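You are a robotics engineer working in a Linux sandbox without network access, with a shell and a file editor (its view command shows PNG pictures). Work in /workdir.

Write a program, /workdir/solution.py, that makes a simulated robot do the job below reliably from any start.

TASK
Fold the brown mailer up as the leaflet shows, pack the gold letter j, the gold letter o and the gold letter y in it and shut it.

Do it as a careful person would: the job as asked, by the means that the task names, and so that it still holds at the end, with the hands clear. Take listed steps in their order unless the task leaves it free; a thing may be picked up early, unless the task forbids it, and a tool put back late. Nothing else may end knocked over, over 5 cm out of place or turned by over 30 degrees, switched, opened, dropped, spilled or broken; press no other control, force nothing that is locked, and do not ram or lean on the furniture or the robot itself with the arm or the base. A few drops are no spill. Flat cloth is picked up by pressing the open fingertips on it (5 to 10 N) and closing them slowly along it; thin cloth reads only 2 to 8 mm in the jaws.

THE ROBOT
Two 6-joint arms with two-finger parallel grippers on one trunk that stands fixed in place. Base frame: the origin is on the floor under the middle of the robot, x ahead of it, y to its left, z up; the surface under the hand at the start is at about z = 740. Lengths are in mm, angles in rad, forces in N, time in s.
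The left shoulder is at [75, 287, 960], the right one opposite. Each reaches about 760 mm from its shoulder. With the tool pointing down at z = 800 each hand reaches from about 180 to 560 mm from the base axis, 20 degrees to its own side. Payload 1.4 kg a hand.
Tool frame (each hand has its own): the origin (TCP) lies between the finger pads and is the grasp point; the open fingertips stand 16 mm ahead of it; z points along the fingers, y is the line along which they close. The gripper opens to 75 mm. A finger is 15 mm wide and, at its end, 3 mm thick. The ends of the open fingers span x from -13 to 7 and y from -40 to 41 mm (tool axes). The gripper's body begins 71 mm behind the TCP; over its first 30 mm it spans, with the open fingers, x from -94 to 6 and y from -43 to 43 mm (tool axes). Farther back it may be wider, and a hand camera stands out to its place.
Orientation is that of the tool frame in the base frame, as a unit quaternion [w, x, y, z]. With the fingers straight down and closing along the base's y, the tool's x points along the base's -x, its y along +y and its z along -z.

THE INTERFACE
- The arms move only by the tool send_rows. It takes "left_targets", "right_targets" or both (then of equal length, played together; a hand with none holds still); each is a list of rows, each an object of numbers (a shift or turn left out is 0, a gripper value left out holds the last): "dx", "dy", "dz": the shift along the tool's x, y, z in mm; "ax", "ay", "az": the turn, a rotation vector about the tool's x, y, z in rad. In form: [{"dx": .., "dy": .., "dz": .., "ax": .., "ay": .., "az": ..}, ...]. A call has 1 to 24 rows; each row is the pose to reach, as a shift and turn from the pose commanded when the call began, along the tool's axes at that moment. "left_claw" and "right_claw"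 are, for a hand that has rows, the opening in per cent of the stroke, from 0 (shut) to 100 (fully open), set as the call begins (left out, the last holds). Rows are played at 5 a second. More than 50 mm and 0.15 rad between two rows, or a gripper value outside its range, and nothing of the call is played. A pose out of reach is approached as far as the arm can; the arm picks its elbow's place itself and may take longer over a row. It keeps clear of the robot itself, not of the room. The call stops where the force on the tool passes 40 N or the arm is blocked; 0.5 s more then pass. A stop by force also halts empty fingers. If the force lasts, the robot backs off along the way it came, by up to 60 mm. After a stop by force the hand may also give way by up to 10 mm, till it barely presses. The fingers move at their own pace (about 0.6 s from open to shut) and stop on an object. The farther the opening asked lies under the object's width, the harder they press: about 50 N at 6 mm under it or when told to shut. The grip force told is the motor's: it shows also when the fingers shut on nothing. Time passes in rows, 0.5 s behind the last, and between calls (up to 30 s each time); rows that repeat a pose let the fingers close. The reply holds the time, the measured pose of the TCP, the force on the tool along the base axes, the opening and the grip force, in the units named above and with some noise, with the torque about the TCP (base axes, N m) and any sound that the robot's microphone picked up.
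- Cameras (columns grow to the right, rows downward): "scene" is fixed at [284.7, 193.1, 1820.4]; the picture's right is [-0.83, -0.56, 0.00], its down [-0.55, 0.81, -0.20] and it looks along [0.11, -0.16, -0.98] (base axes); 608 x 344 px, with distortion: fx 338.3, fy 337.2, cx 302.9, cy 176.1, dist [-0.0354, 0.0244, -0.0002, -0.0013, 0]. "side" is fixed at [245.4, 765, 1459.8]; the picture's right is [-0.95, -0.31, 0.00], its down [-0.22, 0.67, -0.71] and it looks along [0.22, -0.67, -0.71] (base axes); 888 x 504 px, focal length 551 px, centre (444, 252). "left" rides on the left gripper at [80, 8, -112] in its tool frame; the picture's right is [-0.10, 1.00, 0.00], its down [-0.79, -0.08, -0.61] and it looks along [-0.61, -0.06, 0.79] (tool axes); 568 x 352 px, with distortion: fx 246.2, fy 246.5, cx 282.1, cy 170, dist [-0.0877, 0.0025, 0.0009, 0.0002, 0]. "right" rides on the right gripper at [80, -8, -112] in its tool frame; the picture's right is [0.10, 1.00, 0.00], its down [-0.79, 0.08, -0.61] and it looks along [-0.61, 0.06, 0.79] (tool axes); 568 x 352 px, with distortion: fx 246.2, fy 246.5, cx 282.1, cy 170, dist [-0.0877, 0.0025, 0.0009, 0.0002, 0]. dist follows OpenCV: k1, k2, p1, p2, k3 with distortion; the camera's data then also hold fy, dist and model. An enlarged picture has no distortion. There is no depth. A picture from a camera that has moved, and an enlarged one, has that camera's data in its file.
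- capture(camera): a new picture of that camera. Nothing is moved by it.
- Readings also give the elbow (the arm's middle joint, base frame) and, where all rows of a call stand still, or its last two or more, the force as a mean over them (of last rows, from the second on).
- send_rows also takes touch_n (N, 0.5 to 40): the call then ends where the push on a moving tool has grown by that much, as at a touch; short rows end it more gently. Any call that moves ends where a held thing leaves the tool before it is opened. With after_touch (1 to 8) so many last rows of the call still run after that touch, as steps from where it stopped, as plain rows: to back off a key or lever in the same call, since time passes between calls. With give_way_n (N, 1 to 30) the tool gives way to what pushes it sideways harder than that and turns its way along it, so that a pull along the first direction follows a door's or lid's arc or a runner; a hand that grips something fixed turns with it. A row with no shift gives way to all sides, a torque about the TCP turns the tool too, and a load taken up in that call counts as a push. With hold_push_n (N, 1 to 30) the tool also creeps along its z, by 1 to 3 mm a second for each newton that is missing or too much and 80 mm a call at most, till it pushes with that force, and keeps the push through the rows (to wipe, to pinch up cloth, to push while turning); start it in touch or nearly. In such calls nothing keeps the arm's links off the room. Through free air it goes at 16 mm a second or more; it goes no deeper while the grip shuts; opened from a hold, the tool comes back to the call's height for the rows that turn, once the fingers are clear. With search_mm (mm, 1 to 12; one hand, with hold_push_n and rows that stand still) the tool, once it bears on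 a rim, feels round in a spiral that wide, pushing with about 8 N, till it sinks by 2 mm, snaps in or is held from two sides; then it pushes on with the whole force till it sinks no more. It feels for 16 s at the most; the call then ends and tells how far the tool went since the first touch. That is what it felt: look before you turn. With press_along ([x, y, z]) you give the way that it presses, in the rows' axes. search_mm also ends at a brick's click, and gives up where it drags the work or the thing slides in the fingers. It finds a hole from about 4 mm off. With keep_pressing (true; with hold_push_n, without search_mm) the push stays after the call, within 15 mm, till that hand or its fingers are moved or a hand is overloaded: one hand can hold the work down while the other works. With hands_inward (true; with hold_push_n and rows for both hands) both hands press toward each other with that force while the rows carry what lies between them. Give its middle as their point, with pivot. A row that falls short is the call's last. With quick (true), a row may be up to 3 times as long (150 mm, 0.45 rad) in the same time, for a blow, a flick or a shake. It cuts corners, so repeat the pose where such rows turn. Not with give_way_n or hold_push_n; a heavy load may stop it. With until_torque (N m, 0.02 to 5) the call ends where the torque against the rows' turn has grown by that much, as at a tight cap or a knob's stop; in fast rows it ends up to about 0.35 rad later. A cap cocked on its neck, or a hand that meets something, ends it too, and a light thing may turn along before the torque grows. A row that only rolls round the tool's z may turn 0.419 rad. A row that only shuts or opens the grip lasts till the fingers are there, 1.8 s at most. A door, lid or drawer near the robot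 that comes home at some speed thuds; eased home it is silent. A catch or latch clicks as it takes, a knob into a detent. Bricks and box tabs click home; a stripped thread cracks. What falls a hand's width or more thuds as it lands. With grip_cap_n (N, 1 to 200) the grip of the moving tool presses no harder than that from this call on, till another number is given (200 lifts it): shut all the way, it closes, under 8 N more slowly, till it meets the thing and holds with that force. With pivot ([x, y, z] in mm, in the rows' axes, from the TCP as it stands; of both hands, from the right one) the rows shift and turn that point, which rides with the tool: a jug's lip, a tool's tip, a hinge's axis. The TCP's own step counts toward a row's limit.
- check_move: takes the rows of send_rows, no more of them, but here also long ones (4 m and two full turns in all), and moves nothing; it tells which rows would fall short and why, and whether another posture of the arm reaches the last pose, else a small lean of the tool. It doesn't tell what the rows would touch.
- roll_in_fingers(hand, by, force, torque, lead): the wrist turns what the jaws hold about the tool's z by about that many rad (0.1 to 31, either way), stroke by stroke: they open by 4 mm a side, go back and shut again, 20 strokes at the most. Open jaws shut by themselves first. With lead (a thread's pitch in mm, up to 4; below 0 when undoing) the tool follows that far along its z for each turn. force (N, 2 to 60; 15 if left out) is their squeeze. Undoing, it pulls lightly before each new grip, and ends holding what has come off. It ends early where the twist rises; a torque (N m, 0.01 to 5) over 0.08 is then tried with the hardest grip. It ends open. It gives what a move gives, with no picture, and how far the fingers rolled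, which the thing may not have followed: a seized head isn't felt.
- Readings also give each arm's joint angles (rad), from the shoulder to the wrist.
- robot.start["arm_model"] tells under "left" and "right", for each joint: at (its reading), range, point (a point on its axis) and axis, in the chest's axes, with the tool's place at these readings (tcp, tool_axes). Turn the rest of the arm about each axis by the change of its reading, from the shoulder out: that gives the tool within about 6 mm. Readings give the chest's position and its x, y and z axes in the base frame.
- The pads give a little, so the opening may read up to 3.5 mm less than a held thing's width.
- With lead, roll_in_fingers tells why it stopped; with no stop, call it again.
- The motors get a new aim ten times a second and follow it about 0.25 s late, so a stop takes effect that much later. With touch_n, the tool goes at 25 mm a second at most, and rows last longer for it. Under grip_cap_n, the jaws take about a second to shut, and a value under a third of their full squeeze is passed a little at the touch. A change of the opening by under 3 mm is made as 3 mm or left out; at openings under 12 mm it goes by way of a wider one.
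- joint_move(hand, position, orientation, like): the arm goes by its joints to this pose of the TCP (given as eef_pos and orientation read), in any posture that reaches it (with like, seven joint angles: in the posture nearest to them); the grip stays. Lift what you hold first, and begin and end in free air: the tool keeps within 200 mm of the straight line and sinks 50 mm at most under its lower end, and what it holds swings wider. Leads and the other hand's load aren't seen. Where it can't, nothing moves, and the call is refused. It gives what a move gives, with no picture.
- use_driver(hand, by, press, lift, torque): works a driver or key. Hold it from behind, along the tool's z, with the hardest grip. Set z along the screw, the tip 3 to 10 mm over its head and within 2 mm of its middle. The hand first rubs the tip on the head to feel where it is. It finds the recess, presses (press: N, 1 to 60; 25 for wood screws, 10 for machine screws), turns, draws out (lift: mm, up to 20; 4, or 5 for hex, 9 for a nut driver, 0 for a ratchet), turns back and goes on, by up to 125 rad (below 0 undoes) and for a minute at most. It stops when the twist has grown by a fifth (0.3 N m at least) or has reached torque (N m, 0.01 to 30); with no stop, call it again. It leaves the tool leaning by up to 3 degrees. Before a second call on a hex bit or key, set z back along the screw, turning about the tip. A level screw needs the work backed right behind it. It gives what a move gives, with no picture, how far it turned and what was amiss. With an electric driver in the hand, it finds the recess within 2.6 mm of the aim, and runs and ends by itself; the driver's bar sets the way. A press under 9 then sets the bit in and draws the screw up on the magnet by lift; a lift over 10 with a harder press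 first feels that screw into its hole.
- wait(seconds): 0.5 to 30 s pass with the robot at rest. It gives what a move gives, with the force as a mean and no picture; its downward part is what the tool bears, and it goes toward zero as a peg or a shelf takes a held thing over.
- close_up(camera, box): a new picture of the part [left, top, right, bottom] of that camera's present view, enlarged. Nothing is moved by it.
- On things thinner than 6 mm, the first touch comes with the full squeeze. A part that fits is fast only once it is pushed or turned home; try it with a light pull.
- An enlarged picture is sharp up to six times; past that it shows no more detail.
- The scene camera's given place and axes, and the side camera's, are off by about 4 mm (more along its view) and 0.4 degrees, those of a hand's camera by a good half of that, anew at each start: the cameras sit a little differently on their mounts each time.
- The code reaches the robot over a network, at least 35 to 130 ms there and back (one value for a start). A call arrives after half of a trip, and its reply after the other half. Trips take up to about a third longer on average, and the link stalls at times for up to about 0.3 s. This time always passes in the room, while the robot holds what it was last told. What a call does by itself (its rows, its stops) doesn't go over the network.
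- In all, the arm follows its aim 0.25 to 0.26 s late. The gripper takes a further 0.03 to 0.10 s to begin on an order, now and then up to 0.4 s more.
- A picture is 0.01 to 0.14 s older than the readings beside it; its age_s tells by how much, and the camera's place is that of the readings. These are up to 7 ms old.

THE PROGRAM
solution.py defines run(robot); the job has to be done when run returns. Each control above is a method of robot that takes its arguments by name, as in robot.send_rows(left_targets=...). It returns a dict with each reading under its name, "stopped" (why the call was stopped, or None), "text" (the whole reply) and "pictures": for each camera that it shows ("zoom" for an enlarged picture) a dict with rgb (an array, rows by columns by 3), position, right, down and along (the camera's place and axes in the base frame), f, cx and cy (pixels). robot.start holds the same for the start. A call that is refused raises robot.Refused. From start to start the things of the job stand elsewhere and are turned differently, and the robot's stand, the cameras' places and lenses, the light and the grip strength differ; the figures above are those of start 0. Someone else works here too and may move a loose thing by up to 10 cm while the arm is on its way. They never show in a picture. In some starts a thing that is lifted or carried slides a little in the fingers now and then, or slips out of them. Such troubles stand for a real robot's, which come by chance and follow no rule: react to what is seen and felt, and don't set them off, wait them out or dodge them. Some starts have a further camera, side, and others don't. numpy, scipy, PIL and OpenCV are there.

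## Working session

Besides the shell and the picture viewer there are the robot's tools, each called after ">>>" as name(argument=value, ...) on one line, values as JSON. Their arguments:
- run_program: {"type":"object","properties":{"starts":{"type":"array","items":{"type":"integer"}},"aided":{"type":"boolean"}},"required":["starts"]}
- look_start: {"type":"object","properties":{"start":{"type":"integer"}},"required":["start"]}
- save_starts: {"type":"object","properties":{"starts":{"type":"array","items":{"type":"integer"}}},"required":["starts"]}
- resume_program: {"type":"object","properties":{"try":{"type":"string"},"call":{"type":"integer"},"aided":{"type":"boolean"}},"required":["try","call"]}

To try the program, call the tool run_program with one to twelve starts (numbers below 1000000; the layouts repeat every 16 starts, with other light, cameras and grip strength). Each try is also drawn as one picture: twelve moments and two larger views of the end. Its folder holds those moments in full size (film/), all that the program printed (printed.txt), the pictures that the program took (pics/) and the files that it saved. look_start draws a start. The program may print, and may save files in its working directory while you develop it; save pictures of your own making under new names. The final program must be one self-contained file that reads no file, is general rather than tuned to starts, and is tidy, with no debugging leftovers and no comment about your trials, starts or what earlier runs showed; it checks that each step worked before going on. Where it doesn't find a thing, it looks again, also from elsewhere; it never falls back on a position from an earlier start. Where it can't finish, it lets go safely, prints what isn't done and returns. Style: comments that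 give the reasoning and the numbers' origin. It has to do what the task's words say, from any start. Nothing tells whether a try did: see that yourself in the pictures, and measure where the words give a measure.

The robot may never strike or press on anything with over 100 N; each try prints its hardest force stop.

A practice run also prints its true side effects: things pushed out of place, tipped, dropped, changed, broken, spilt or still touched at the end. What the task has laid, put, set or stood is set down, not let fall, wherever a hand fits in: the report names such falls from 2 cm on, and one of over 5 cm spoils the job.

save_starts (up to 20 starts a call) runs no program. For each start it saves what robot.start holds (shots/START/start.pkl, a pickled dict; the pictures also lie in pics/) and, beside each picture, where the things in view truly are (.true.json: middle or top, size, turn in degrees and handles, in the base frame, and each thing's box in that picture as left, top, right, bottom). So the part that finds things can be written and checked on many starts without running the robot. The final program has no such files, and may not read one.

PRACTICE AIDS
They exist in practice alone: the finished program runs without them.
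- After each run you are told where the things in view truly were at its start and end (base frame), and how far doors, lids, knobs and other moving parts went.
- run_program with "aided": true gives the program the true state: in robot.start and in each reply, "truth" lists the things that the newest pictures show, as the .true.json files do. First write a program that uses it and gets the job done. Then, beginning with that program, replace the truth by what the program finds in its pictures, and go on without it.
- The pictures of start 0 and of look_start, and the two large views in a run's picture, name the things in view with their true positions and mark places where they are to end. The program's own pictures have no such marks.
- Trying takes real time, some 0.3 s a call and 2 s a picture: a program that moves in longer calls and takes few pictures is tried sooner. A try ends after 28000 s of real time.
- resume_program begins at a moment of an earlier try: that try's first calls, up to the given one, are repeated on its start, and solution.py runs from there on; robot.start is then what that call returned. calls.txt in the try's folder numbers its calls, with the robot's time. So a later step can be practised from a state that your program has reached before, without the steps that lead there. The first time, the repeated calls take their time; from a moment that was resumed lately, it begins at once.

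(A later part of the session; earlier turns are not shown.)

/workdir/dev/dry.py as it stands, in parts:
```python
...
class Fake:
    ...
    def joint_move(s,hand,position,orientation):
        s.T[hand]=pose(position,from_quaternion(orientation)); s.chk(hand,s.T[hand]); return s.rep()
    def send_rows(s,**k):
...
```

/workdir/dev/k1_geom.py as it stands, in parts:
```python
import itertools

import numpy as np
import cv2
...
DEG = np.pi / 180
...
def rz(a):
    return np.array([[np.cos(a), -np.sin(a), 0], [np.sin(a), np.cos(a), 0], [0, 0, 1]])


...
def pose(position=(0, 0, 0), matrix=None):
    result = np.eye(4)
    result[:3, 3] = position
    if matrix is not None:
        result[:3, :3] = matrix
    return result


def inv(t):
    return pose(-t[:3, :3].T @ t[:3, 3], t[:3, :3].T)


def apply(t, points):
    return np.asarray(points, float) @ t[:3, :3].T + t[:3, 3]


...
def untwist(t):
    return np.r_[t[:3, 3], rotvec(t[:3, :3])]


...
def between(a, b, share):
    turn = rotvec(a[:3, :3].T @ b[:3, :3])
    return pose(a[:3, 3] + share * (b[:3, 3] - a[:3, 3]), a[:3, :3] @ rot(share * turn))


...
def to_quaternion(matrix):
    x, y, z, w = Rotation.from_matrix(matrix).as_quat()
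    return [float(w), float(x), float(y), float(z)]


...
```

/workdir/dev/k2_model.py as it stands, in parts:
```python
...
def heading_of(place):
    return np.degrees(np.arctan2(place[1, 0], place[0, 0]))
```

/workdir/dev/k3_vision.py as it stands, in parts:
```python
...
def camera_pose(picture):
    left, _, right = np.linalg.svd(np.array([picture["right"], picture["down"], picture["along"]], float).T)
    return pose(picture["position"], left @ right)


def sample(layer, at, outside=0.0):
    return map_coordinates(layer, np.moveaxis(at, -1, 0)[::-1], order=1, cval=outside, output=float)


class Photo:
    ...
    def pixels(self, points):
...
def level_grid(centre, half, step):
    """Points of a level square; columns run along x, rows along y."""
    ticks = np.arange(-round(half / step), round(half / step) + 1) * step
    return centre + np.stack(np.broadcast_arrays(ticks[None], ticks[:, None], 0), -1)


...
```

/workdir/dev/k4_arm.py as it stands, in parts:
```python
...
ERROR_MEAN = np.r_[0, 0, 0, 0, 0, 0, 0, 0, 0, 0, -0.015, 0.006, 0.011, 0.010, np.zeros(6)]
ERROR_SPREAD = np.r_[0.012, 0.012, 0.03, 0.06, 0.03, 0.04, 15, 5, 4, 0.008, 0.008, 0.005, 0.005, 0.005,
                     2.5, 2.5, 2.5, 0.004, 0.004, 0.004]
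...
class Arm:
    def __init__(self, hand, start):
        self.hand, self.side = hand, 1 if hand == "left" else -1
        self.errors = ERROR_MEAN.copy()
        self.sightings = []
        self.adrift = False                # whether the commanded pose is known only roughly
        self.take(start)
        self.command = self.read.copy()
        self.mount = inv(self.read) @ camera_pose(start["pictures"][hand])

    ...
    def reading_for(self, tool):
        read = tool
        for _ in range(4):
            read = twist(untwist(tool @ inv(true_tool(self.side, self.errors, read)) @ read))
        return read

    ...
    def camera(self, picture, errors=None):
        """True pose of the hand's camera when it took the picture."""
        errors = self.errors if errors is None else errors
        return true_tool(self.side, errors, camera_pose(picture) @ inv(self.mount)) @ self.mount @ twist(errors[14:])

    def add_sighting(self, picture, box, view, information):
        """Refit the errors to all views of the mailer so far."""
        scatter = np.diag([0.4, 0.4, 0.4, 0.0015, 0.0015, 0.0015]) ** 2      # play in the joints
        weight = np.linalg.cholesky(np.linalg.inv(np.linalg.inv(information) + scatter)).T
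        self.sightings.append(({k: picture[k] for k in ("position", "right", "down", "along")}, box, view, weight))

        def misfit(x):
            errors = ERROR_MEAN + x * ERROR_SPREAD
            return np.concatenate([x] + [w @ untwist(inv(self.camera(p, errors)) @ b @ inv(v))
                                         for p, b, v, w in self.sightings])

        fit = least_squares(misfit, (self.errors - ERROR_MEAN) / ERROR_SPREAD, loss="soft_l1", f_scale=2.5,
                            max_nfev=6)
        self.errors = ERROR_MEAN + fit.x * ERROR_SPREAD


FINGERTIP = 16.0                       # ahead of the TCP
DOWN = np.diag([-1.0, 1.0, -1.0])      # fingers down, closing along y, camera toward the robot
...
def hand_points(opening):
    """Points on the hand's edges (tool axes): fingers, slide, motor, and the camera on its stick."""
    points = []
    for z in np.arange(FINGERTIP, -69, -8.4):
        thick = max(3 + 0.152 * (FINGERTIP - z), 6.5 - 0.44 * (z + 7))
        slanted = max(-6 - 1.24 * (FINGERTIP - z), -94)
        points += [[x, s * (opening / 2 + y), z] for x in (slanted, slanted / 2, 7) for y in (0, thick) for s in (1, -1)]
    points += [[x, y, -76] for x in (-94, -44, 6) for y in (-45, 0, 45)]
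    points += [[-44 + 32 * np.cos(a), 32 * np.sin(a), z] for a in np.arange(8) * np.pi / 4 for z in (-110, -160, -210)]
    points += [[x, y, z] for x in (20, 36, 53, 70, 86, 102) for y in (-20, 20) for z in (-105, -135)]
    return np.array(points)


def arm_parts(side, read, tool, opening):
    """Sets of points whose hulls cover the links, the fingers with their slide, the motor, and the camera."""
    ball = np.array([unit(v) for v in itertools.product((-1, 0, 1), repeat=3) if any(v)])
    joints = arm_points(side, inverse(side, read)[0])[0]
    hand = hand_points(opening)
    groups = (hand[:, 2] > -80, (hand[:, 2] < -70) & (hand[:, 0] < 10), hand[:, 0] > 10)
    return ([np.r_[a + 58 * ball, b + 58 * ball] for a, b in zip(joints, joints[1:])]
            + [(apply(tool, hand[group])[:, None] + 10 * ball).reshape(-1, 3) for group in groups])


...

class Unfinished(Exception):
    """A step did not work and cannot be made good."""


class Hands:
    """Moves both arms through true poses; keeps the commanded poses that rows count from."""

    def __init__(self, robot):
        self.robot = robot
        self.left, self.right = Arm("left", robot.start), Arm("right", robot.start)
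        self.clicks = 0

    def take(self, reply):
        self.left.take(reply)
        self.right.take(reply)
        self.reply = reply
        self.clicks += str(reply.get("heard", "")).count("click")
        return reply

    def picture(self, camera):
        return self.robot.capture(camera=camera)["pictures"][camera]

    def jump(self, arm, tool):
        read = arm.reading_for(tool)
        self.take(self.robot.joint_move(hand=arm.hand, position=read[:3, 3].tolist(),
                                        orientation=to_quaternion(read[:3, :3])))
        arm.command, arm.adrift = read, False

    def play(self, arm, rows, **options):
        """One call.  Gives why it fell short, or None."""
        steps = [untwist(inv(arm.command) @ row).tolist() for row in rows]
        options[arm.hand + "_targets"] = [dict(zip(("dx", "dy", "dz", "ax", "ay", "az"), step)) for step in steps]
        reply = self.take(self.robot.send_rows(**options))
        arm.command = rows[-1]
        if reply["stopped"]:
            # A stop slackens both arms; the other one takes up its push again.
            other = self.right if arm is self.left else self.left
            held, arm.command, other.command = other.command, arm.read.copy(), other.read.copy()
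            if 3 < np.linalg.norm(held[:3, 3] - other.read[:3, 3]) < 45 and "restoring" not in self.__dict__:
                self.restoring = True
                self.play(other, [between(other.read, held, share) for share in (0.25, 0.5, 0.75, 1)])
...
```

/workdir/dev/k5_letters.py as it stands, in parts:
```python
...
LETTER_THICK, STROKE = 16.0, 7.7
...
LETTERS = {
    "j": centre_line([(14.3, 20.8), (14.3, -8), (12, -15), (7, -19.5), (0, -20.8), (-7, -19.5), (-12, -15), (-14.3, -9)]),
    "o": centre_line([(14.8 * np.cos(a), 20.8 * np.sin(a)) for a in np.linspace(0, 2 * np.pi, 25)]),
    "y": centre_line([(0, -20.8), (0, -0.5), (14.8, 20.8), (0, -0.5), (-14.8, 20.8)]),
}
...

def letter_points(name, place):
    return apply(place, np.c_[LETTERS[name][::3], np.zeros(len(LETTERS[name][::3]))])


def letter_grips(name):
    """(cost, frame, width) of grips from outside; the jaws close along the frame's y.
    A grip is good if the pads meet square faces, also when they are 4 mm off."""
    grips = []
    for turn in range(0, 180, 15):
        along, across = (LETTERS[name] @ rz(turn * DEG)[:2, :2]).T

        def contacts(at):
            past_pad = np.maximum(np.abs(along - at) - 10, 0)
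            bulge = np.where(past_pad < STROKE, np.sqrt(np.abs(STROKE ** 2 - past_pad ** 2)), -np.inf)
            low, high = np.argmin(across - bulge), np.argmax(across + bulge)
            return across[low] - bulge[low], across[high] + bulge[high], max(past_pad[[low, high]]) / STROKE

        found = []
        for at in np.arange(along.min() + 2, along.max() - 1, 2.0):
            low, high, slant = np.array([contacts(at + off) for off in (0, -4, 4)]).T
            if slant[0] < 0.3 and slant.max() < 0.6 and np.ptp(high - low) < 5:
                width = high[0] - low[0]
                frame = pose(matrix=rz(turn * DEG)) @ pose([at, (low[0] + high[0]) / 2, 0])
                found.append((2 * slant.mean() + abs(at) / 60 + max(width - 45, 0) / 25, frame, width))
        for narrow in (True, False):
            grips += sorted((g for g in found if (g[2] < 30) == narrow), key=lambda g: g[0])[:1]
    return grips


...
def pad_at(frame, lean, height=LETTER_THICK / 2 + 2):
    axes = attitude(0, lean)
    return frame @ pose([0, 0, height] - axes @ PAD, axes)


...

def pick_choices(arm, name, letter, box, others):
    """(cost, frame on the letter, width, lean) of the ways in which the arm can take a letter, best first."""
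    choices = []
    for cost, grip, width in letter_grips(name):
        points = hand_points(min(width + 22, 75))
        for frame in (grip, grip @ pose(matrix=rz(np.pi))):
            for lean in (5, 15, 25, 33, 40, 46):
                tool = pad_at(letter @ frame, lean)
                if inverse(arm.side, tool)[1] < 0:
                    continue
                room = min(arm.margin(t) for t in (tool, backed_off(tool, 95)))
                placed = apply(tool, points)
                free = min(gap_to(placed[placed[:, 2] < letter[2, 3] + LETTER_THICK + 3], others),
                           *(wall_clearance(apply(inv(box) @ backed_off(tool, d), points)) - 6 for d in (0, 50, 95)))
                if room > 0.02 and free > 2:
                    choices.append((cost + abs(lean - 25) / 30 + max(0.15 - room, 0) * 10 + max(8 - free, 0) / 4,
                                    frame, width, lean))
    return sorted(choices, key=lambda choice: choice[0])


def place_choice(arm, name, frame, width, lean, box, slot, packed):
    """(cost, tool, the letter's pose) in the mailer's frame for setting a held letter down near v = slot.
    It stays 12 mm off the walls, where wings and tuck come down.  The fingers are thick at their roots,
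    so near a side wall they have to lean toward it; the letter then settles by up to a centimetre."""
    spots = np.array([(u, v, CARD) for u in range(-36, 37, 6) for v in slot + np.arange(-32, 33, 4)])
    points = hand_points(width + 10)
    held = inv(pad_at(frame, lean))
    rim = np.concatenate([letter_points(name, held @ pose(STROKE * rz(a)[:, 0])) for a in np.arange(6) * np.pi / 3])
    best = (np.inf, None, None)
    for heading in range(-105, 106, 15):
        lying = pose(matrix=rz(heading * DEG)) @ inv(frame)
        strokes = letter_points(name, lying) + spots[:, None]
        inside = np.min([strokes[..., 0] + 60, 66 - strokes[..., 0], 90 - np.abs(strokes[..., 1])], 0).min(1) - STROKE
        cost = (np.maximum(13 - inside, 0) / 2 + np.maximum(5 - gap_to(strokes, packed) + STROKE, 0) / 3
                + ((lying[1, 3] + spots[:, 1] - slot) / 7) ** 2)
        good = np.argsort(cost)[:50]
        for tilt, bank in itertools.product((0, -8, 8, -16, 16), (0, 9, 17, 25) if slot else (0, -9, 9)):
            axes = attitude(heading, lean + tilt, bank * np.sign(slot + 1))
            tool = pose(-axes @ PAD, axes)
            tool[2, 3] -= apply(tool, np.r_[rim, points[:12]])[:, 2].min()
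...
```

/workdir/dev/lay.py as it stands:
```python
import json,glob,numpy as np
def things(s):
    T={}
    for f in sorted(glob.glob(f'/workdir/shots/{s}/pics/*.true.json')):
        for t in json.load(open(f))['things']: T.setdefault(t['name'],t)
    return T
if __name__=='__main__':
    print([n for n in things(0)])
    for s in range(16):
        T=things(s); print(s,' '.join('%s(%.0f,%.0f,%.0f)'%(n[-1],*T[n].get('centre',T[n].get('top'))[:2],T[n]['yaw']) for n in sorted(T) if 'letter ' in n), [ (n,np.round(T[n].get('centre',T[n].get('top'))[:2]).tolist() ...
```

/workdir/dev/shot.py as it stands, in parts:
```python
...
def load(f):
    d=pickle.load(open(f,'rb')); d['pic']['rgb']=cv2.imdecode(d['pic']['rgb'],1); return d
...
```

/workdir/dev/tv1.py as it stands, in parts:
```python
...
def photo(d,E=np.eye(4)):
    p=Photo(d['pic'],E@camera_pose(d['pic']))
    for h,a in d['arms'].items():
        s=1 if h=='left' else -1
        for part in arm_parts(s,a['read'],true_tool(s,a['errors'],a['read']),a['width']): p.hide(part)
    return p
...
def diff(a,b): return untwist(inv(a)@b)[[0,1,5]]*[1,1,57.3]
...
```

View /workdir/pics/m.png

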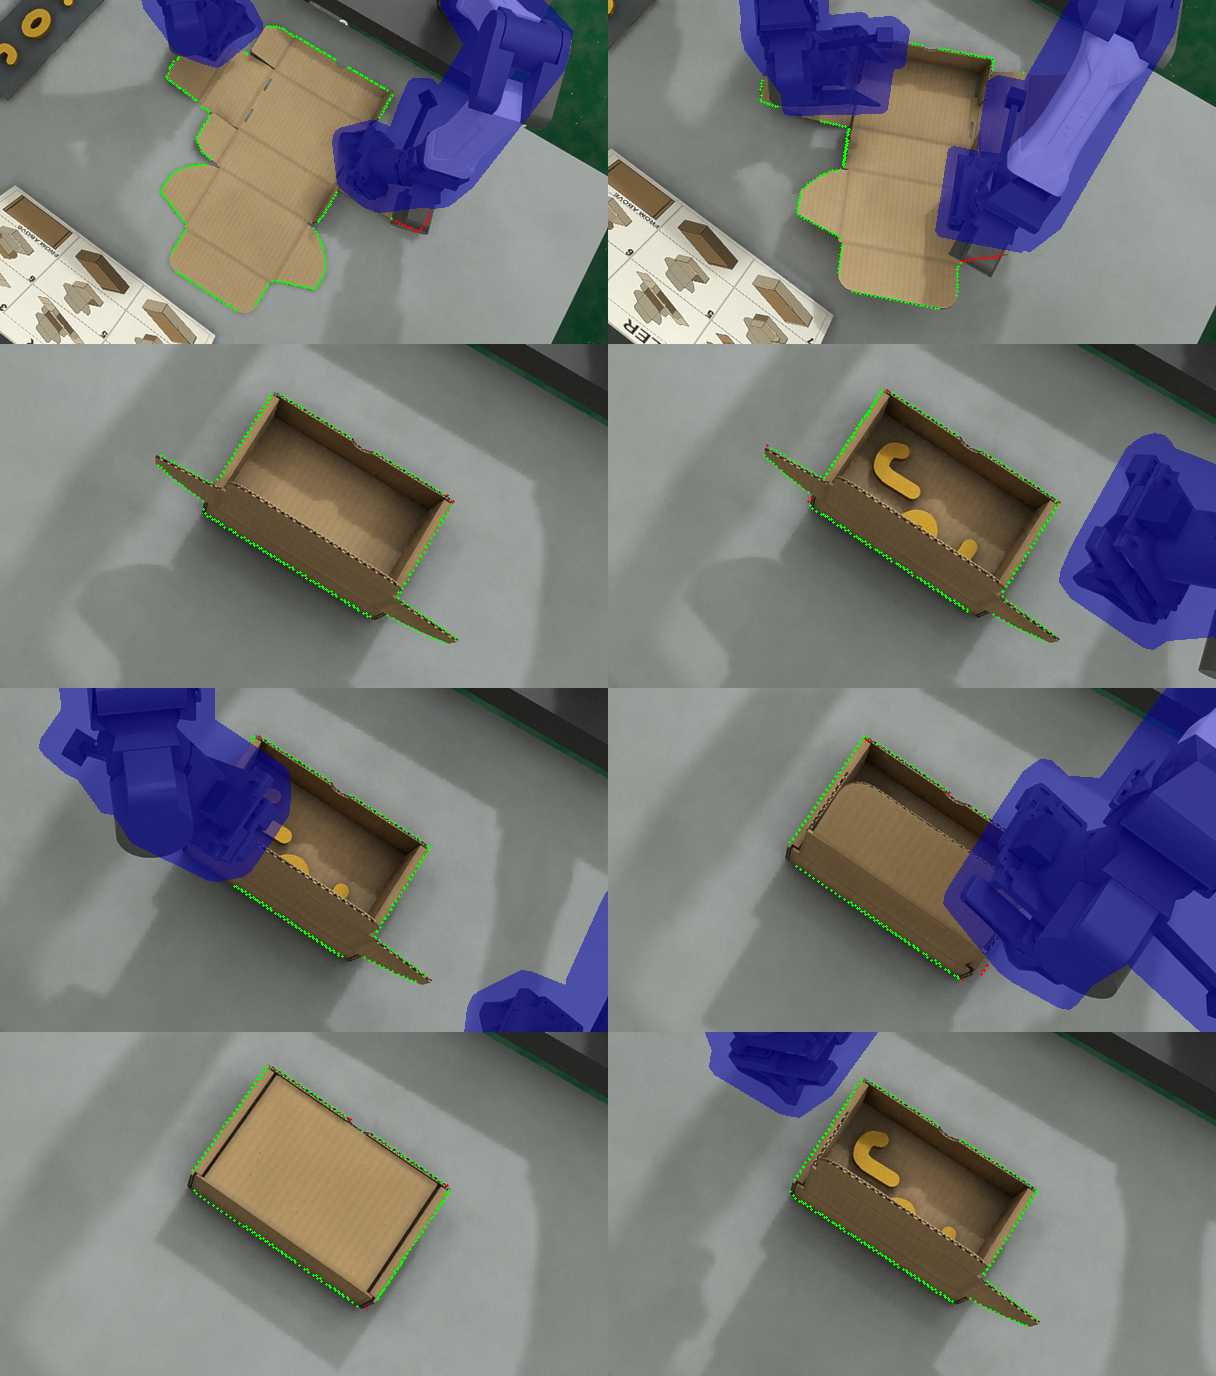

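```bash
cd /workdir && grep -h -i "stopped\|left the\|held" runs/*/printed.txt | sed 's/^ *\* *[0-9]* //' | cut -c1-260 | sed 's/[0-9.]\+/N/g' | sort | uniq -c | sort -rn | grep -v "front held\|both held\|lid held" | head -20; sed -n '/^394\|^39[5-9]\|^4[01][0-9]\|\* 4/p' runs/047_start9/printed.txt; sed -n '400,404p' runs/047_start9/calls.txt; python3 dev/lay.py | cut -c1-220
```

```text
      4 stopped in row N (left hand): the held thing left the tool; the commanded pose is now the measured one
      2 stops so far: N, the hardest at N N | stopped in row N (left hand): the force on the tool passed its limit at N N (the readings are from after the stop); the 
      1 stops so far: N, the hardest at N N | stopped in row N (right hand): the arm was blocked; the commanded pose is now the measured one
      1 stops so far: N, the hardest at N N | stopped in row N (left hand): the held thing left the tool; the commanded pose is now the measured one
      1 stops so far: N, the hardest at N N | stopped in row N (left hand): the force on the tool passed its limit at N N (the readings are from after the stop); the
      1 stops so far: N | stopped in row N (right hand): the held thing left the tool; the commanded pose is now the measured one
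      1 stops so far: N | stopped in row N (right hand): the arm was blocked (hand on something outside); the commanded pose is now the m
      1 stopped in row N (right hand): the held thing left the tool; the commanded pose is now the measured one
      1 left_mean force: [N, N, N] | right_mean force: [N, -N, -N] | stops so far: N, the hardest at N N | stopped in row N (left hand): the force on
      1 left_mean force: [N, -N, -N] | right_mean force: [-N, -N, N] | stopped in row N (left hand): the held thing left the tool; the commanded pose
      1 left_mean force: [-N, N, N] | right_mean force: [N, -N, N] | the left forearm leant on something, up to N N | stops so far: N | stopped in ro
      1 left_mean force: [-N, N, N] | right_mean force: [-N, -N, N] | stopped in row N (left hand): the held thing left the tool; the commanded pose is
      1 dict_keys(['stopped', 'text', 'time_s', 'left_eef_pos', 'left_orientation', 'left_wrist_force', 'left_ft_torque', 'left_width', 'left_grasp_force', 'left_joint angles', 'left_elbow', 'right_eef_pos', 'right_orientation', 'right_wrist_force', 'right_ft_torque',
      1 dict_keys(['stopped', 'text', 'every row is in reach', 'truth', 'pictures'])
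      1 ['stopped', 'text', 'time_s', 'left_eef_pos', 'left_orientation', 'left_wrist_force', 'left_ft_torque', 'left_width', 'left_grasp_force', 'left_joint angles', 'left_elbow', 'left hand out of reach, approached as far as the arm can', 'right_eef_pos', 'right_ori
      1     selfNstopped = selfNtake(selfNrobotNsend_rows(**call))["stopped"]
396 follow [-1. -1. -1.] l [ 60.  -6. 244.] F [ 1.  1. -0.] w 55.9 box[394, 150, 741] y-3 t0 Lid=1 Tk=46
397 follow [-2. -2.  1.] l [ 47.  -5. 223.] F [ 1. -1.  1.] w 55.9 box[394, 150, 741] y-3 t0 Lid=5 Tk=60
398 follow [-3. -2.  0.] l [ 30.  -6. 207.] F [1. 1. 2.] w 55.8 box[394, 150, 741] y-3 t0 Lid=10 Tk=72
399 follow [-3. -4. -1.] l [ 24.  -5. 190.] F [-3.  0.  3.] w 55.9 box[394, 150, 741] y-3 t0 Lid=14 Tk=88
400 follow [-2. -5. -1.] l [ 26.  -5. 176.] F [-1.  0.  4.] w 56.0 box[394, 150, 741] y-3 t0 Lid=15 Tk=104
401 follow [-2. -4.  3.] l [ 30.  -8. 162.] F [-2.  1.  2.] w 56.0 box[395, 150, 741] y-3 t0 Lid=8 Tk=119
  * 402 stopped in row 3 (left hand): the held thing left the tool; the commanded pose is now the measured one
402 follow [-6. -2.  5.] l [ 28.  -9. 163.] F [-1.  2.  0.] w 41.9 box[391, 149, 741] y-3 t0 Lid=7 Tk=127
403 follow [-5. -0.  4.] l [  6.  -9. 157.] F [3. 0. 3.] w 42.2 box[381, 151, 741] y-4 t0 Lid=14 Tk=127
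404 follow [-3.  1.  2.] l [-10.  -8. 145.] F [ 1. -0.  3.] w 42.4 box[381, 151, 741] y-4 t0 Lid=26 Tk=127
405 follow [-2.  2. -1.] l [-23.  -7. 130.] F [ 1. -1.  3.] w 42.5 box[381, 151, 741] y-4 t0 Lid=39 Tk=128
406 follow [-0.  2.  1.] l [-30.  -7. 112.] F [-0. -0.  4.] w 42.5 box[381, 151, 741] y-4 t0 Lid=52 Tk=130
407 follow [1. 2. 1.] l [-33.  -7. 103.] F [ 0. -1.  2.] w 42.6 box[381, 151, 741] y-4 t0 Lid=58 Tk=130
408 follow [2. 1. 2.] l [-34.  -6.  95.] F [ 2. -1.  2.] w 42.6 box[382, 151, 741] y-4 t0 Lid=63 Tk=129
409 follow [2. 1. 3.] l [-34.  -7.  95.] F [-0.  0.  3.] w 42.6 box[382, 151, 741] y-4 t0 Lid=64 Tk=129
410 follow [ 6. -1.  5.] l [-43.  -4.  99.] F [-1. -0.  2.] w 49.0 box[380, 153, 741] y-4 t0 Lid=65 Tk=112
411 follow [ 8. -2.  5.] l [-56.  -5. 104.] F [0. 0. 2.] w 70.1 box[377, 153, 741] y-4 t0 Lid=66 Tk=105
412 follow [11. -4.  7.] l [-60.  -4.  95.] F [-3.  0.  2.] w 70.0 box[377, 153, 741] y-4 t0 Lid=78 Tk=100
413 follow [13. -5.  7.] l [-60.  -5.  85.] F [ 0. -1.  3.] w 70.0 box[377, 153, 741] y-4 t0 Lid=87 Tk=93
414 follow [14. -7.  8.] l [-61.  -4.  79.] F [-2. -0.  9.] w 70.0 box[377, 153, 741] y-4 t0 Lid=91 Tk=88
416 off l [-64.  -4. 156.] F [ 0.  0. -1.] w 70.0 box[377, 153, 741] y-4 t0 Lid=91 Tk=88
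418  box off [-17.1   2.1  -1. ]
400 748.0 s send_rows
401 749.2 s send_rows
402 750.2 s send_rows
403 751.8 s send_rows
404 753.3 s send_rows
['brown mailer', 'gold letter j', 'brown mailer inside', 'gold letter o', 'gold letter y', 'brown mailer right front ear', 'brown mailer front wall', 'brown mailer right outer wall', 'order board', 'brown mailer right wa
0 j(430,-298,-148) o(384,-223,-148) y(338,-148,-148) [('order board', [384.0, -223.0], -148.0)] 1
1 j(440,-59,97) o(528,-49,97) y(615,-38,97) [] 1
2 j(534,-303,-117) o(456,-263,-117) y(377,-223,-117) [('order board', [456.0, -263.0], -117.0)] 1
3 j(444,-96,-35) o(393,-168,-35) y(343,-240,-35) [('order board', [393.0, -168.0], -35.0)] 1
4 j(487,-126,100) o(574,-111,100) y(660,-96,100) [] 1
5 j(246,-182,91) o(334,-181,91) y(422,-180,91) [('order board', [334.0, -181.0], 91.0)] 1
6 j(273,-222,56) o(346,-272,56) y(419,-321,56) [('order board', [346.0, -272.0], 56.0)] 1
7 j(317,-154,41) o(374,-220,41) y(433,-286,41) [] 1
8 j(399,-75,93) o(487,-71,93) y(574,-67,93) [] 1
9 j(532,-318,-100) o(445,-302,-100) y(359,-287,-100) [('order board', [445.0, -302.0], -100.0)] 1
10 j(638,-323,-109) o(554,-295,-109) y(471,-267,-109) [] 1
11 j(621,-192,-88) o(533,-194,-88) y(445,-197,-88) [] 1
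12 j(549,-147,-92) o(462,-144,-92) y(374,-140,-92) [] 1
13 j(461,-166,72) o(544,-194,72) y(628,-221,72) [] 1
14 j(557,-138,165) o(580,-53,165) y(602,32,165) [] 1
15 j(487,-324,-130) o(420,-267,-130) y(352,-211,-130) [('order board', [420.0, -267.0], -130.0)] 1
```

```bash
cd /workdir/dev && python3 -c "
import lay
for s in range(16):
    T=lay.things(s); print(s,T['gold letter j']['centre'][2],T['gold letter j']['size'],T['brown mailer']['centre'][2],T.get('order board',{}).get('size'))
"; python3 - <<'E'
s=open('/workdir/dev/k5_letters.py').read()
s=s.replace('''def letter_points(name, place):
    return apply(place, np.c_[LETTERS[name][::3], np.zeros(len(LETTERS[name][::3]))])
''','''class Letter:
    def __init__(self, name, line, place, score):
        self.name, self.line, self.place, self.score = name, line, place, score

    def points(self, place=None):
        return apply(self.place if place is None else place, np.pad(self.line[::3], ((0, 0), (0, 1))))


def search_letter(photo, name, centre, radius):
    """Where, within radius of centre and at its height, gold best fills the letter's shape and leaves a border
    of 5 mm free.  A perfect match scores 1.  Only what is gold from underside to top is the letter's footprint."""
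    def search(lines, centre, radius, step, turns):
        grid = level_grid(centre, radius + 36, step)
        gold = np.min([sample(photo.gold, photo.pixels(grid + [0, 0, z])) for z in (2, 8, LETTER_THICK - 1)], 0)
        for line, turn in itertools.product(lines, turns):
            off = cKDTree(line).query((level_grid(0, 36, step) @ rz(turn * DEG))[..., :2])[0] - STROKE
            shape = np.clip(-off / step, -1, 1) * (off < 5)
            scores = cv2.matchTemplate(gold.astype(np.float32), shape.astype(np.float32), cv2.TM_CCORR)
            _, score, _, cell = cv2.minMaxLoc(scores)
            at = centre + [*(np.array(cell) - len(scores) // 2) * step, 0]
            yield Letter(name, line, pose(at, rz(turn * DEG)), score / shape[shape > 0].sum())

    lines = [LETTERS[name]] + [LETTERS[name] * [-1, 1]] * (name == "j")      # a j may lie on its face
    rough = max(search(lines, centre, radius, 2, range(0, 360, 12)), key=lambda letter: letter.score)
    return max(search([rough.line], rough.place[:3, 3], 4, 0.75, heading_of(rough.place) + np.arange(-10, 11, 2)),
               key=lambda letter: letter.score)
''')
s=s.replace('def letter_grips(name):','def letter_grips(letter):').replace('(LETTERS[name] @ rz(turn * DEG)[:2, :2]).T','(letter.line @ rz(turn * DEG)[:2, :2]).T')
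s=s.replace('def pick_choices(arm, name, letter, box, others):','def pick_choices(arm, letter, box, others):').replace('in letter_grips(name):','in letter_grips(letter):')
s=s.replace('pad_at(letter @ frame, lean)','pad_at(letter.place @ frame, lean)').replace('< letter[2, 3] +','< letter.place[2, 3] +')
s=s.replace('def place_choice(arm, name, frame','def place_choice(arm, letter, frame').replace('letter_points(name, held @','letter.points(held @').replace('letter_points(name, lying)','letter.points(lying)')
open('/workdir/dev/k5_letters.py','w').write(s)
E
cat > tv2.py <<'E'
from tv1 import *
for run in sys.argv[1:]:
  for f in sorted(glob.glob('/workdir/runs/%s/shot*.pkl'%run)):
    d=shot.load(f)
    if d['kind'] not in('letters','hand'): continue
    L={t['name'][-1]:pose(np.array(t['centre'])-[0,0,8],rz(t['yaw']*DEG)) for t in d['truth'] if 'letter' in t['name']}
    if d['kind']=='hand':
        a=d['arms'][d['hand']]; A=Arm.__new__(Arm); A.side=1 if d['hand']=='left' else -1; A.errors=a['errors']; A.mount=a['mount']; p=Photo(d['pic'],A.camera(d['pic']))
    else: p=Photo(d['pic'],camera_pose(d['pic']))
    for n,P in L.items():
        if d['kind']=='hand' and n!=d['name']: continue
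        t=time.time(); r=[search_letter(p,n,np.r_[P[:2,3]+[5,-7],z],30) for z in(P[2,3],P[2,3]-9,P[2,3]+9)]
        print(d['call'],d['kind'],n,P[2,3],['%.2f'%x.score for x in r],(r[0].place-P)[:2,3],'%.0f'%diff(P,r[0].place)[2],r[0].line is LETTERS[n],'others',['%.2f'%search_letter(p,m,P[:3,3],20).score for m in LETTERS if m!=n],'%.1fs'%(time.time()-t))
E
python3 tv2.py 047_start9 047_start1
```

```text
0 757.0 [44.0, 57.0, 16.0] 741.0 [110.0, 270.0, 9.0]
1 757.0 [44.0, 57.0, 16.0] 741.0 None
2 757.0 [44.0, 57.0, 16.0] 741.0 [110.0, 270.0, 9.0]
3 757.0 [44.0, 57.0, 16.0] 741.0 [110.0, 270.0, 9.0]
4 757.0 [44.0, 57.0, 16.0] 741.0 None
5 757.0 [44.0, 57.0, 16.0] 741.0 [110.0, 270.0, 9.0]
6 757.0 [44.0, 57.0, 16.0] 741.0 [110.0, 270.0, 9.0]
7 757.0 [44.0, 57.0, 16.0] 741.0 None
8 757.0 [44.0, 57.0, 16.0] 741.0 None
9 757.0 [44.0, 57.0, 16.0] 741.0 [110.0, 270.0, 9.0]
10 757.0 [44.0, 57.0, 16.0] 741.0 None
11 757.0 [44.0, 57.0, 16.0] 741.0 None
12 757.0 [44.0, 57.0, 16.0] 741.0 None
13 757.0 [44.0, 57.0, 16.0] 741.0 None
14 757.0 [44.0, 57.0, 16.0] 741.0 None
15 757.0 [44.0, 57.0, 16.0] 741.0 [110.0, 270.0, 9.0]
301 letters j 749.0 ['0.97', '0.97', '0.97'] [-5.  3.] 0 True others ['0.61', '0.58'] 0.4s
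301 letters o 749.0 ['0.96', '0.96', '0.96'] [-4.2  2.2] 0 True others ['0.75', '0.52'] 0.3s
301 letters y 749.0 ['0.96', '0.96', '0.96'] [-4.2  1.8] 0 True others ['0.60', '0.41'] 0.3s
305 hand j 749.0 ['0.94', '0.85', '0.91'] [3.8 1. ] 0 True others ['0.61', '0.56'] 0.4s
317 hand j 743.0 ['0.29', '0.32', '0.27'] [-5.8 15. ] 97 False others ['0.21', '0.32'] 0.3s
321 hand o 749.0 ['0.86', '0.74', '0.81'] [5.  0.2] 4 True others ['0.70', '0.50'] 0.3s
333 hand o 743.0 ['0.78', '0.68', '0.82'] [3.8 1. ] 7 True others ['0.67', '0.50'] 0.3s
336 hand y 749.0 ['0.95', '0.89', '0.91'] [4.2 0.5] 0 True others ['0.58', '0.40'] 0.3s
348 hand y 743.0 ['0.84', '0.72', '0.91'] [3.8 1. ] -1 True others ['0.61', '0.46'] 0.3s
337 letters j 749.0 ['0.96', '0.95', '0.96'] [0.2 5. ] 0 True others ['0.60', '0.57'] 0.3s
337 letters o 749.0 ['0.96', '0.96', '0.96'] [-1.   4.2] 179 True others ['0.75', '0.52'] 0.3s
337 letters y 749.0 ['0.81', '0.81', '0.81'] [-0.2  5.8] 1 True others ['0.62', '0.39'] 0.3s
342 hand j 749.0 ['0.74', '0.63', '0.78'] [-7.  -0.2] -4 True others ['0.55', '0.65'] 0.3s
355 hand j 743.0 ['0.83', '0.69', '0.94'] [-0.2  1. ] -2 True others ['0.58', '0.55'] 0.3s
359 hand o 749.0 ['0.84', '0.71', '0.78'] [-6.2 -3. ] -179 True others ['0.66', '0.50'] 0.3s
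371 hand o 743.0 ['0.93', '0.80', '0.92'] [-3.   0.2] -180 True others ['0.75', '0.53'] 0.3s
374 hand y 749.0 ['0.89', '0.72', '0.90'] [-3.8 -1. ] -3 True others ['0.57', '0.47'] 0.3s
386 hand y 740.0 ['0.15', '0.18', '0.12'] [21.5  0.8] -83 True others ['0.15', '0.11'] 0.3s
```

```bash
cd /workdir/dev && sed -i 's/for z in (2, 8, LETTER_THICK - 1)\], 0)/for z in (0, 8, LETTER_THICK)], 0)/' k5_letters.py && python3 tv2.py 047_start9 047_start1 | grep hand
```

```text
305 hand j 749.0 ['0.96', '0.91', '0.86'] [3.8 1. ] 0 True others ['0.60', '0.57'] 0.3s
317 hand j 743.0 ['0.27', '0.29', '0.24'] [-5. 13.] 123 False others ['0.19', '0.29'] 0.3s
321 hand o 749.0 ['0.86', '0.82', '0.73'] [5. 1.] 2 True others ['0.68', '0.50'] 0.3s
333 hand o 743.0 ['0.84', '0.69', '0.76'] [3.8 1. ] 3 True others ['0.67', '0.49'] 0.3s
336 hand y 749.0 ['0.93', '0.93', '0.85'] [4.2 0.5] 0 True others ['0.58', '0.38'] 0.3s
348 hand y 743.0 ['0.91', '0.80', '0.90'] [4.2 1. ] 1 True others ['0.60', '0.41'] 0.3s
342 hand j 749.0 ['0.80', '0.72', '0.75'] [-7.  -0.2] -4 True others ['0.52', '0.68'] 0.3s
355 hand j 743.0 ['0.93', '0.80', '0.90'] [-0.2  1. ] -4 True others ['0.60', '0.56'] 0.3s
359 hand o 749.0 ['0.83', '0.79', '0.70'] [-5.8 -2.2] 177 True others ['0.65', '0.49'] 0.3s
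371 hand o 743.0 ['0.96', '0.86', '0.88'] [-3.   0.2] 178 True others ['0.75', '0.53'] 0.3s
374 hand y 749.0 ['0.95', '0.83', '0.77'] [-3. -1.] -3 True others ['0.58', '0.41'] 0.3s
386 hand y 740.0 ['0.11', '0.14', '0.08'] [36.5 -8.8] -83 True others ['0.11', '0.08'] 0.3s
```

```bash
cd /workdir/dev && python3 - <<'E'
s=open('k1_geom.py').read()
s=s.replace('import itertools\n','import itertools\nimport re\n')
open('k1_geom.py','w').write(s)

s=open('k4_arm.py').read()
i=s.index('    def add_sighting'); j=s.index('FINGERTIP = 16.0')
s=s[:i]+'''    def add_sighting(self, photo, box, fit):
        """Refit the errors to all views of the mailer so far.  It lies at box; the photo shows it as in fit."""
        scatter = np.diag([0.55, 0.55, 0.45, 0.0015, 0.0015, 0.0015]) ** 2      # play in the joints
        weight = np.linalg.cholesky(np.linalg.inv(np.linalg.inv(fit.information) + scatter)).T
        self.sightings.append((photo.picture, box, inv(fit.box) @ photo.camera, weight))

        def misfit(x):
            errors = ERROR_MEAN + x * ERROR_SPREAD
            return np.concatenate([x] + [weight @ untwist(seen @ inv(self.camera(picture, errors)) @ box)
                                         for picture, box, seen, weight in self.sightings])

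        found = least_squares(misfit, (self.errors - ERROR_MEAN) / ERROR_SPREAD, loss="soft_l1", f_scale=2.5,
                              max_nfev=6)
        self.errors = ERROR_MEAN + found.x * ERROR_SPREAD


'''+s[j:]
s=s.replace('''        self.adrift = False                # whether the commanded pose is known only roughly
''','')
s=s.replace("for z in (-110, -160, -210)]","for z in (-110, -160, -210)]")
s=s.replace("[np.r_[a + 58 * ball, b + 58 * ball] for a, b in zip(joints, joints[1:])]","[np.r_[a + 58 * ball, b + 58 * ball] for a, b in zip(joints, joints[1:] + [apply(tool, [-44, 0, -215])])]")
i=s.index('class Unfinished')
s=s[:i]+'''class Unfinished(Exception):
    """A step did not work and cannot be made good."""


class Setback(Exception):
    """A step went wrong, but may be tried again."""


class Hands:
    """Moves both arms through true poses; keeps the commanded poses that rows count from."""

    def __init__(self, robot):
        self.robot = robot
        self.left, self.right = Arm("left", robot.start), Arm("right", robot.start)
        self.clicks = 0

    def other(self, arm):
        return self.right if arm is self.left else self.left

    def take(self, reply):
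        self.left.take(reply)
        self.right.take(reply)
        self.reply = reply  # DEV
        self.clicks += str(reply.get("heard", "")).count("click")
        if reply["stopped"]:
            self.left.command, self.right.command = self.left.read, self.right.read
        return reply

    def jump(self, arm, tool):
        """By the joints.  Afterwards the commanded pose is known exactly, whatever it was before."""
        arm.command = read = arm.reading_for(tool)
        self.take(self.robot.joint_move(hand=arm.hand, position=read[:3, 3].tolist(),
                                        orientation=to_quaternion(read[:3, :3])))

    def play(self, arm, rows, **options):
        """One call.  Gives the number of rows that are done with."""
        steps = [untwist(inv(arm.command) @ row).tolist() for row in rows]
        options[arm.hand + "_targets"] = [dict(zip(("dx", "dy", "dz", "ax", "ay", "az"), step)) for step in steps]
        arm.command = rows[-1]
        reply = self.take(self.robot.send_rows(**options))
        if any("out of reach" in key for key in reply):
            arm.command = arm.read
            raise Setback(f"a pose was out of the {arm.hand} arm's reach")
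        if not reply["stopped"]:
            return len(rows)
        # Card often slips from fingers that only guide it; a grip that matters is checked by its width.
        if "left the tool" not in reply["stopped"]:
            raise Setback(reply["stopped"])
        return int(re.search(r"stopped in row (\\d+)", reply["text"]).group(1))

    def move(self, arm, tools, speed, jaws=None, rest=0, **options):
        """Through true poses at speed (mm/s, and 1 rad for 160 mm), with the jaws' opening in mm and
        so many still rows at the end."""
        def spaced(poses):
            rows = []
            for last, goal in zip(poses, poses[1:]):
                step = untwist(inv(last) @ goal)
                count = int(np.ceil(max(1, np.linalg.norm(step[:3]) / min(speed / 5, 45),
                                        np.linalg.norm(step[3:]) / min(speed / 800, 0.135))))
                rows += [between(last, goal, (k + 1) / count) for k in range(count)]
            return rows

        rows = [arm.reading_for(tool) for tool in spaced([arm.aim] + tools + tools[-1:] * rest)]
        if jaws is not None:
            options[arm.hand + "_claw"] = float(np.clip(jaws / 0.75, 0, 100))
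        other = self.other(arm)
        push = other.command
        while rows:
            done = self.play(arm, rows[:24], **options)
            if other.command is not push:      # a stop slackens both arms: they take up their pushes again
                if np.linalg.norm(push[:3, 3] - other.read[:3, 3]) > 10:
                    self.play(other, spaced([other.command, push])[:24])
                push = other.command
                rows[done - 1:done] = spaced([arm.command, rows[done - 1]])
                done -= 1
            rows = rows[done:]
'''
open('k4_arm.py','w').write(s)
E
grep -n "left the tool" -B3 -A3 ../runs/0[234]*/printed.txt | cut -c1-200 | head -60
```

```text
../runs/037_start10/printed.txt:1:  * 237 left_mean force: [0.26, -0.41, -0.16] | right_mean force: [-0.67, -0.91, 14.82] | stopped in row 4 (left hand): the held thing left the tool; the commanded po
../runs/037_start10/printed.txt-2-9  v90.2 z3.3 [90.0, 69.1, 109.6] tab v90.2 z3.3 g3 w10.4
../runs/037_start10/printed.txt:3:  * 238 stopped in row 2 (left hand): the held thing left the tool; the commanded pose is now the measured one
../runs/037_start10/printed.txt-4- down 6 z26 F-0 [90.0, 68.9, 110.2] tab v90.8 z3.4 g2 w10.4
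../runs/037_start10/printed.txt-5- down 10 z16 F2 [90.2, 68.9, 111.1] tab v91.9 z3.3 g60 w8.5
../runs/037_start10/printed.txt-6-9  v86.0 z3.6 [90.0, 69.3, 110.8] tab v92.1 z3.3 g60 w8.5
--
../runs/037_start10/printed.txt-9- down 14 z17 F8 [90.3, 70.7, 109.5] tab v92.1 z3.1 g60 w8.5
../runs/037_start10/printed.txt-10-  * 247 left hand out of reach, approached as far as the arm can: row 2 (row 2: the arm would meet the robot's body; short by 4.0 mm and 0.017 rad)
../runs/037_start10/printed.txt-11- down 18 z17 F10 [90.3, 70.6, 109.5] tab v92.0 z3.1 g60 w8.5
../runs/037_start10/printed.txt:12:  * 251 left_mean force: [-0.17, 0.15, 0.7] | right_mean force: [-0.04, -0.01, 0.06] | stopped in row 4 (left hand): the held thing left the tool; the commanded pose
../runs/037_start10/printed.txt-13-8.6  v85.4 z3.6 [90.3, 66.4, 113.5] tab v91.9 z3.6 g48 w8.5
../runs/037_start10/printed.txt-14- down 6 z15 F1 [90.1, 65.5, 114.5] tab v92.1 z3.7 g47 w8.5
../runs/037_start10/printed.txt-15-open [89.9, 65.7, 98.4] tab v71.4 z6.6 g0 w30.7
--
../runs/039_start10/printed.txt-15-fold r tip [-22. -81.  34.] F [-1. -2.  2.] w 37.7 Ri=51 Ro=89 Rt=98
../runs/039_start10/printed.txt-16-shut r tip [-18. -89.  26.] F [-1. -2.  7.] w 22.9 box[383, 144, 742] y1 t0 Ri=78 Ro=90 Rt=88
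../runs/039_start10/printed.txt-17-== kept h call 270
../runs/039_start10/printed.txt:18:  * 271 stopped in row 2 (right hand): the held thing left the tool; the commanded pose is now the measured one
../runs/039_start10/printed.txt-19-rolled r tip [-16. -84.  27.] F [ -4. -10.   7.] w 9.2 Ro=90 Ri=103 Rt=78
../runs/039_start10/printed.txt-20-  * 278 left_mean force: [0.17, -0.64, 2.47] | right_mean force: [0.3, 2.62, 0.21] | heard: click, click
../runs/039_start10/printed.txt-21-rolled r tip [-17. -84.  28.] F [ -4. -10.   8.] w 9.2 Ro=90 Ri=95 Rt=86
--
../runs/047_start1/printed.txt-69-282 roll r [ -18. -119.   66.] F [ 1. -5.  2.] w 33.8 Ri=90 Ro=18 Rt=13
../runs/047_start1/printed.txt-70-283 roll r [ -23. -123.   51.] F [-0. -3.  2.] w 33.4 Ri=103 Ro=8 Rt=12
../runs/047_start1/printed.txt-71-284 roll r [ -26. -125.   43.] F [ 1. -2.  2.] w 33.4 Ri=109 Ro=2 Rt=11
../runs/047_start1/printed.txt:72:  * 285 stops so far: 1 | stopped in row 2 (right hand): the held thing left the tool; the commanded pose is now the measured one
../runs/047_start1/printed.txt-73-286 fold l [-23. 102.  19.] F [-1.  3.  2.] w 1.9 Ri=109 Ro=0 Rt=7
../runs/047_start1/printed.txt-74-287 fold r [ -23. -120.   39.] F [ 0. -4.  4.] w 26.6 Ri=119 Ro=-0 Rt=7
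../runs/047_start1/printed.txt-75-288 fold r [-29. -89.  40.] F [-0. -2.  0.] w 34.6 Ri=144 Ro=11 Rt=8
--
../runs/047_start9/printed.txt-128-399 follow [-3. -4. -1.] l [ 24.  -5. 190.] F [-3.  0.  3.] w 55.9 box[394, 150, 741] y-3 t0 Lid=14 Tk=88
../runs/047_start9/printed.txt-129-400 follow [-2. -5. -1.] l [ 26.  -5. 176.] F [-1.  0.  4.] w 56.0 box[394, 150, 741] y-3 t0 Lid=15 Tk=104
../runs/047_start9/printed.txt-130-401 follow [-2. -4.  3.] l [ 30.  -8. 162.] F [-2.  1.  2.] w 56.0 box[395, 150, 741] y-3 t0 Lid=8 Tk=119
../runs/047_start9/printed.txt:131:  * 402 stopped in row 3 (left hand): the held thing left the tool; the commanded pose is now the measured one
../runs/047_start9/printed.txt-132-402 follow [-6. -2.  5.] l [ 28.  -9. 163.] F [-1.  2.  0.] w 41.9 box[391, 149, 741] y-3 t0 Lid=7 Tk=127
../runs/047_start9/printed.txt-133-403 follow [-5. -0.  4.] l [  6.  -9. 157.] F [3. 0. 3.] w 42.2 box[381, 151, 741] y-4 t0 Lid=14 Tk=127
../runs/047_start9/printed.txt-134-404 follow [-3.  1.  2.] l [-10.  -8. 145.] F [ 1. -0.  3.] w 42.4 box[381, 151, 741] y-4 t0 Lid=26 Tk=127
```

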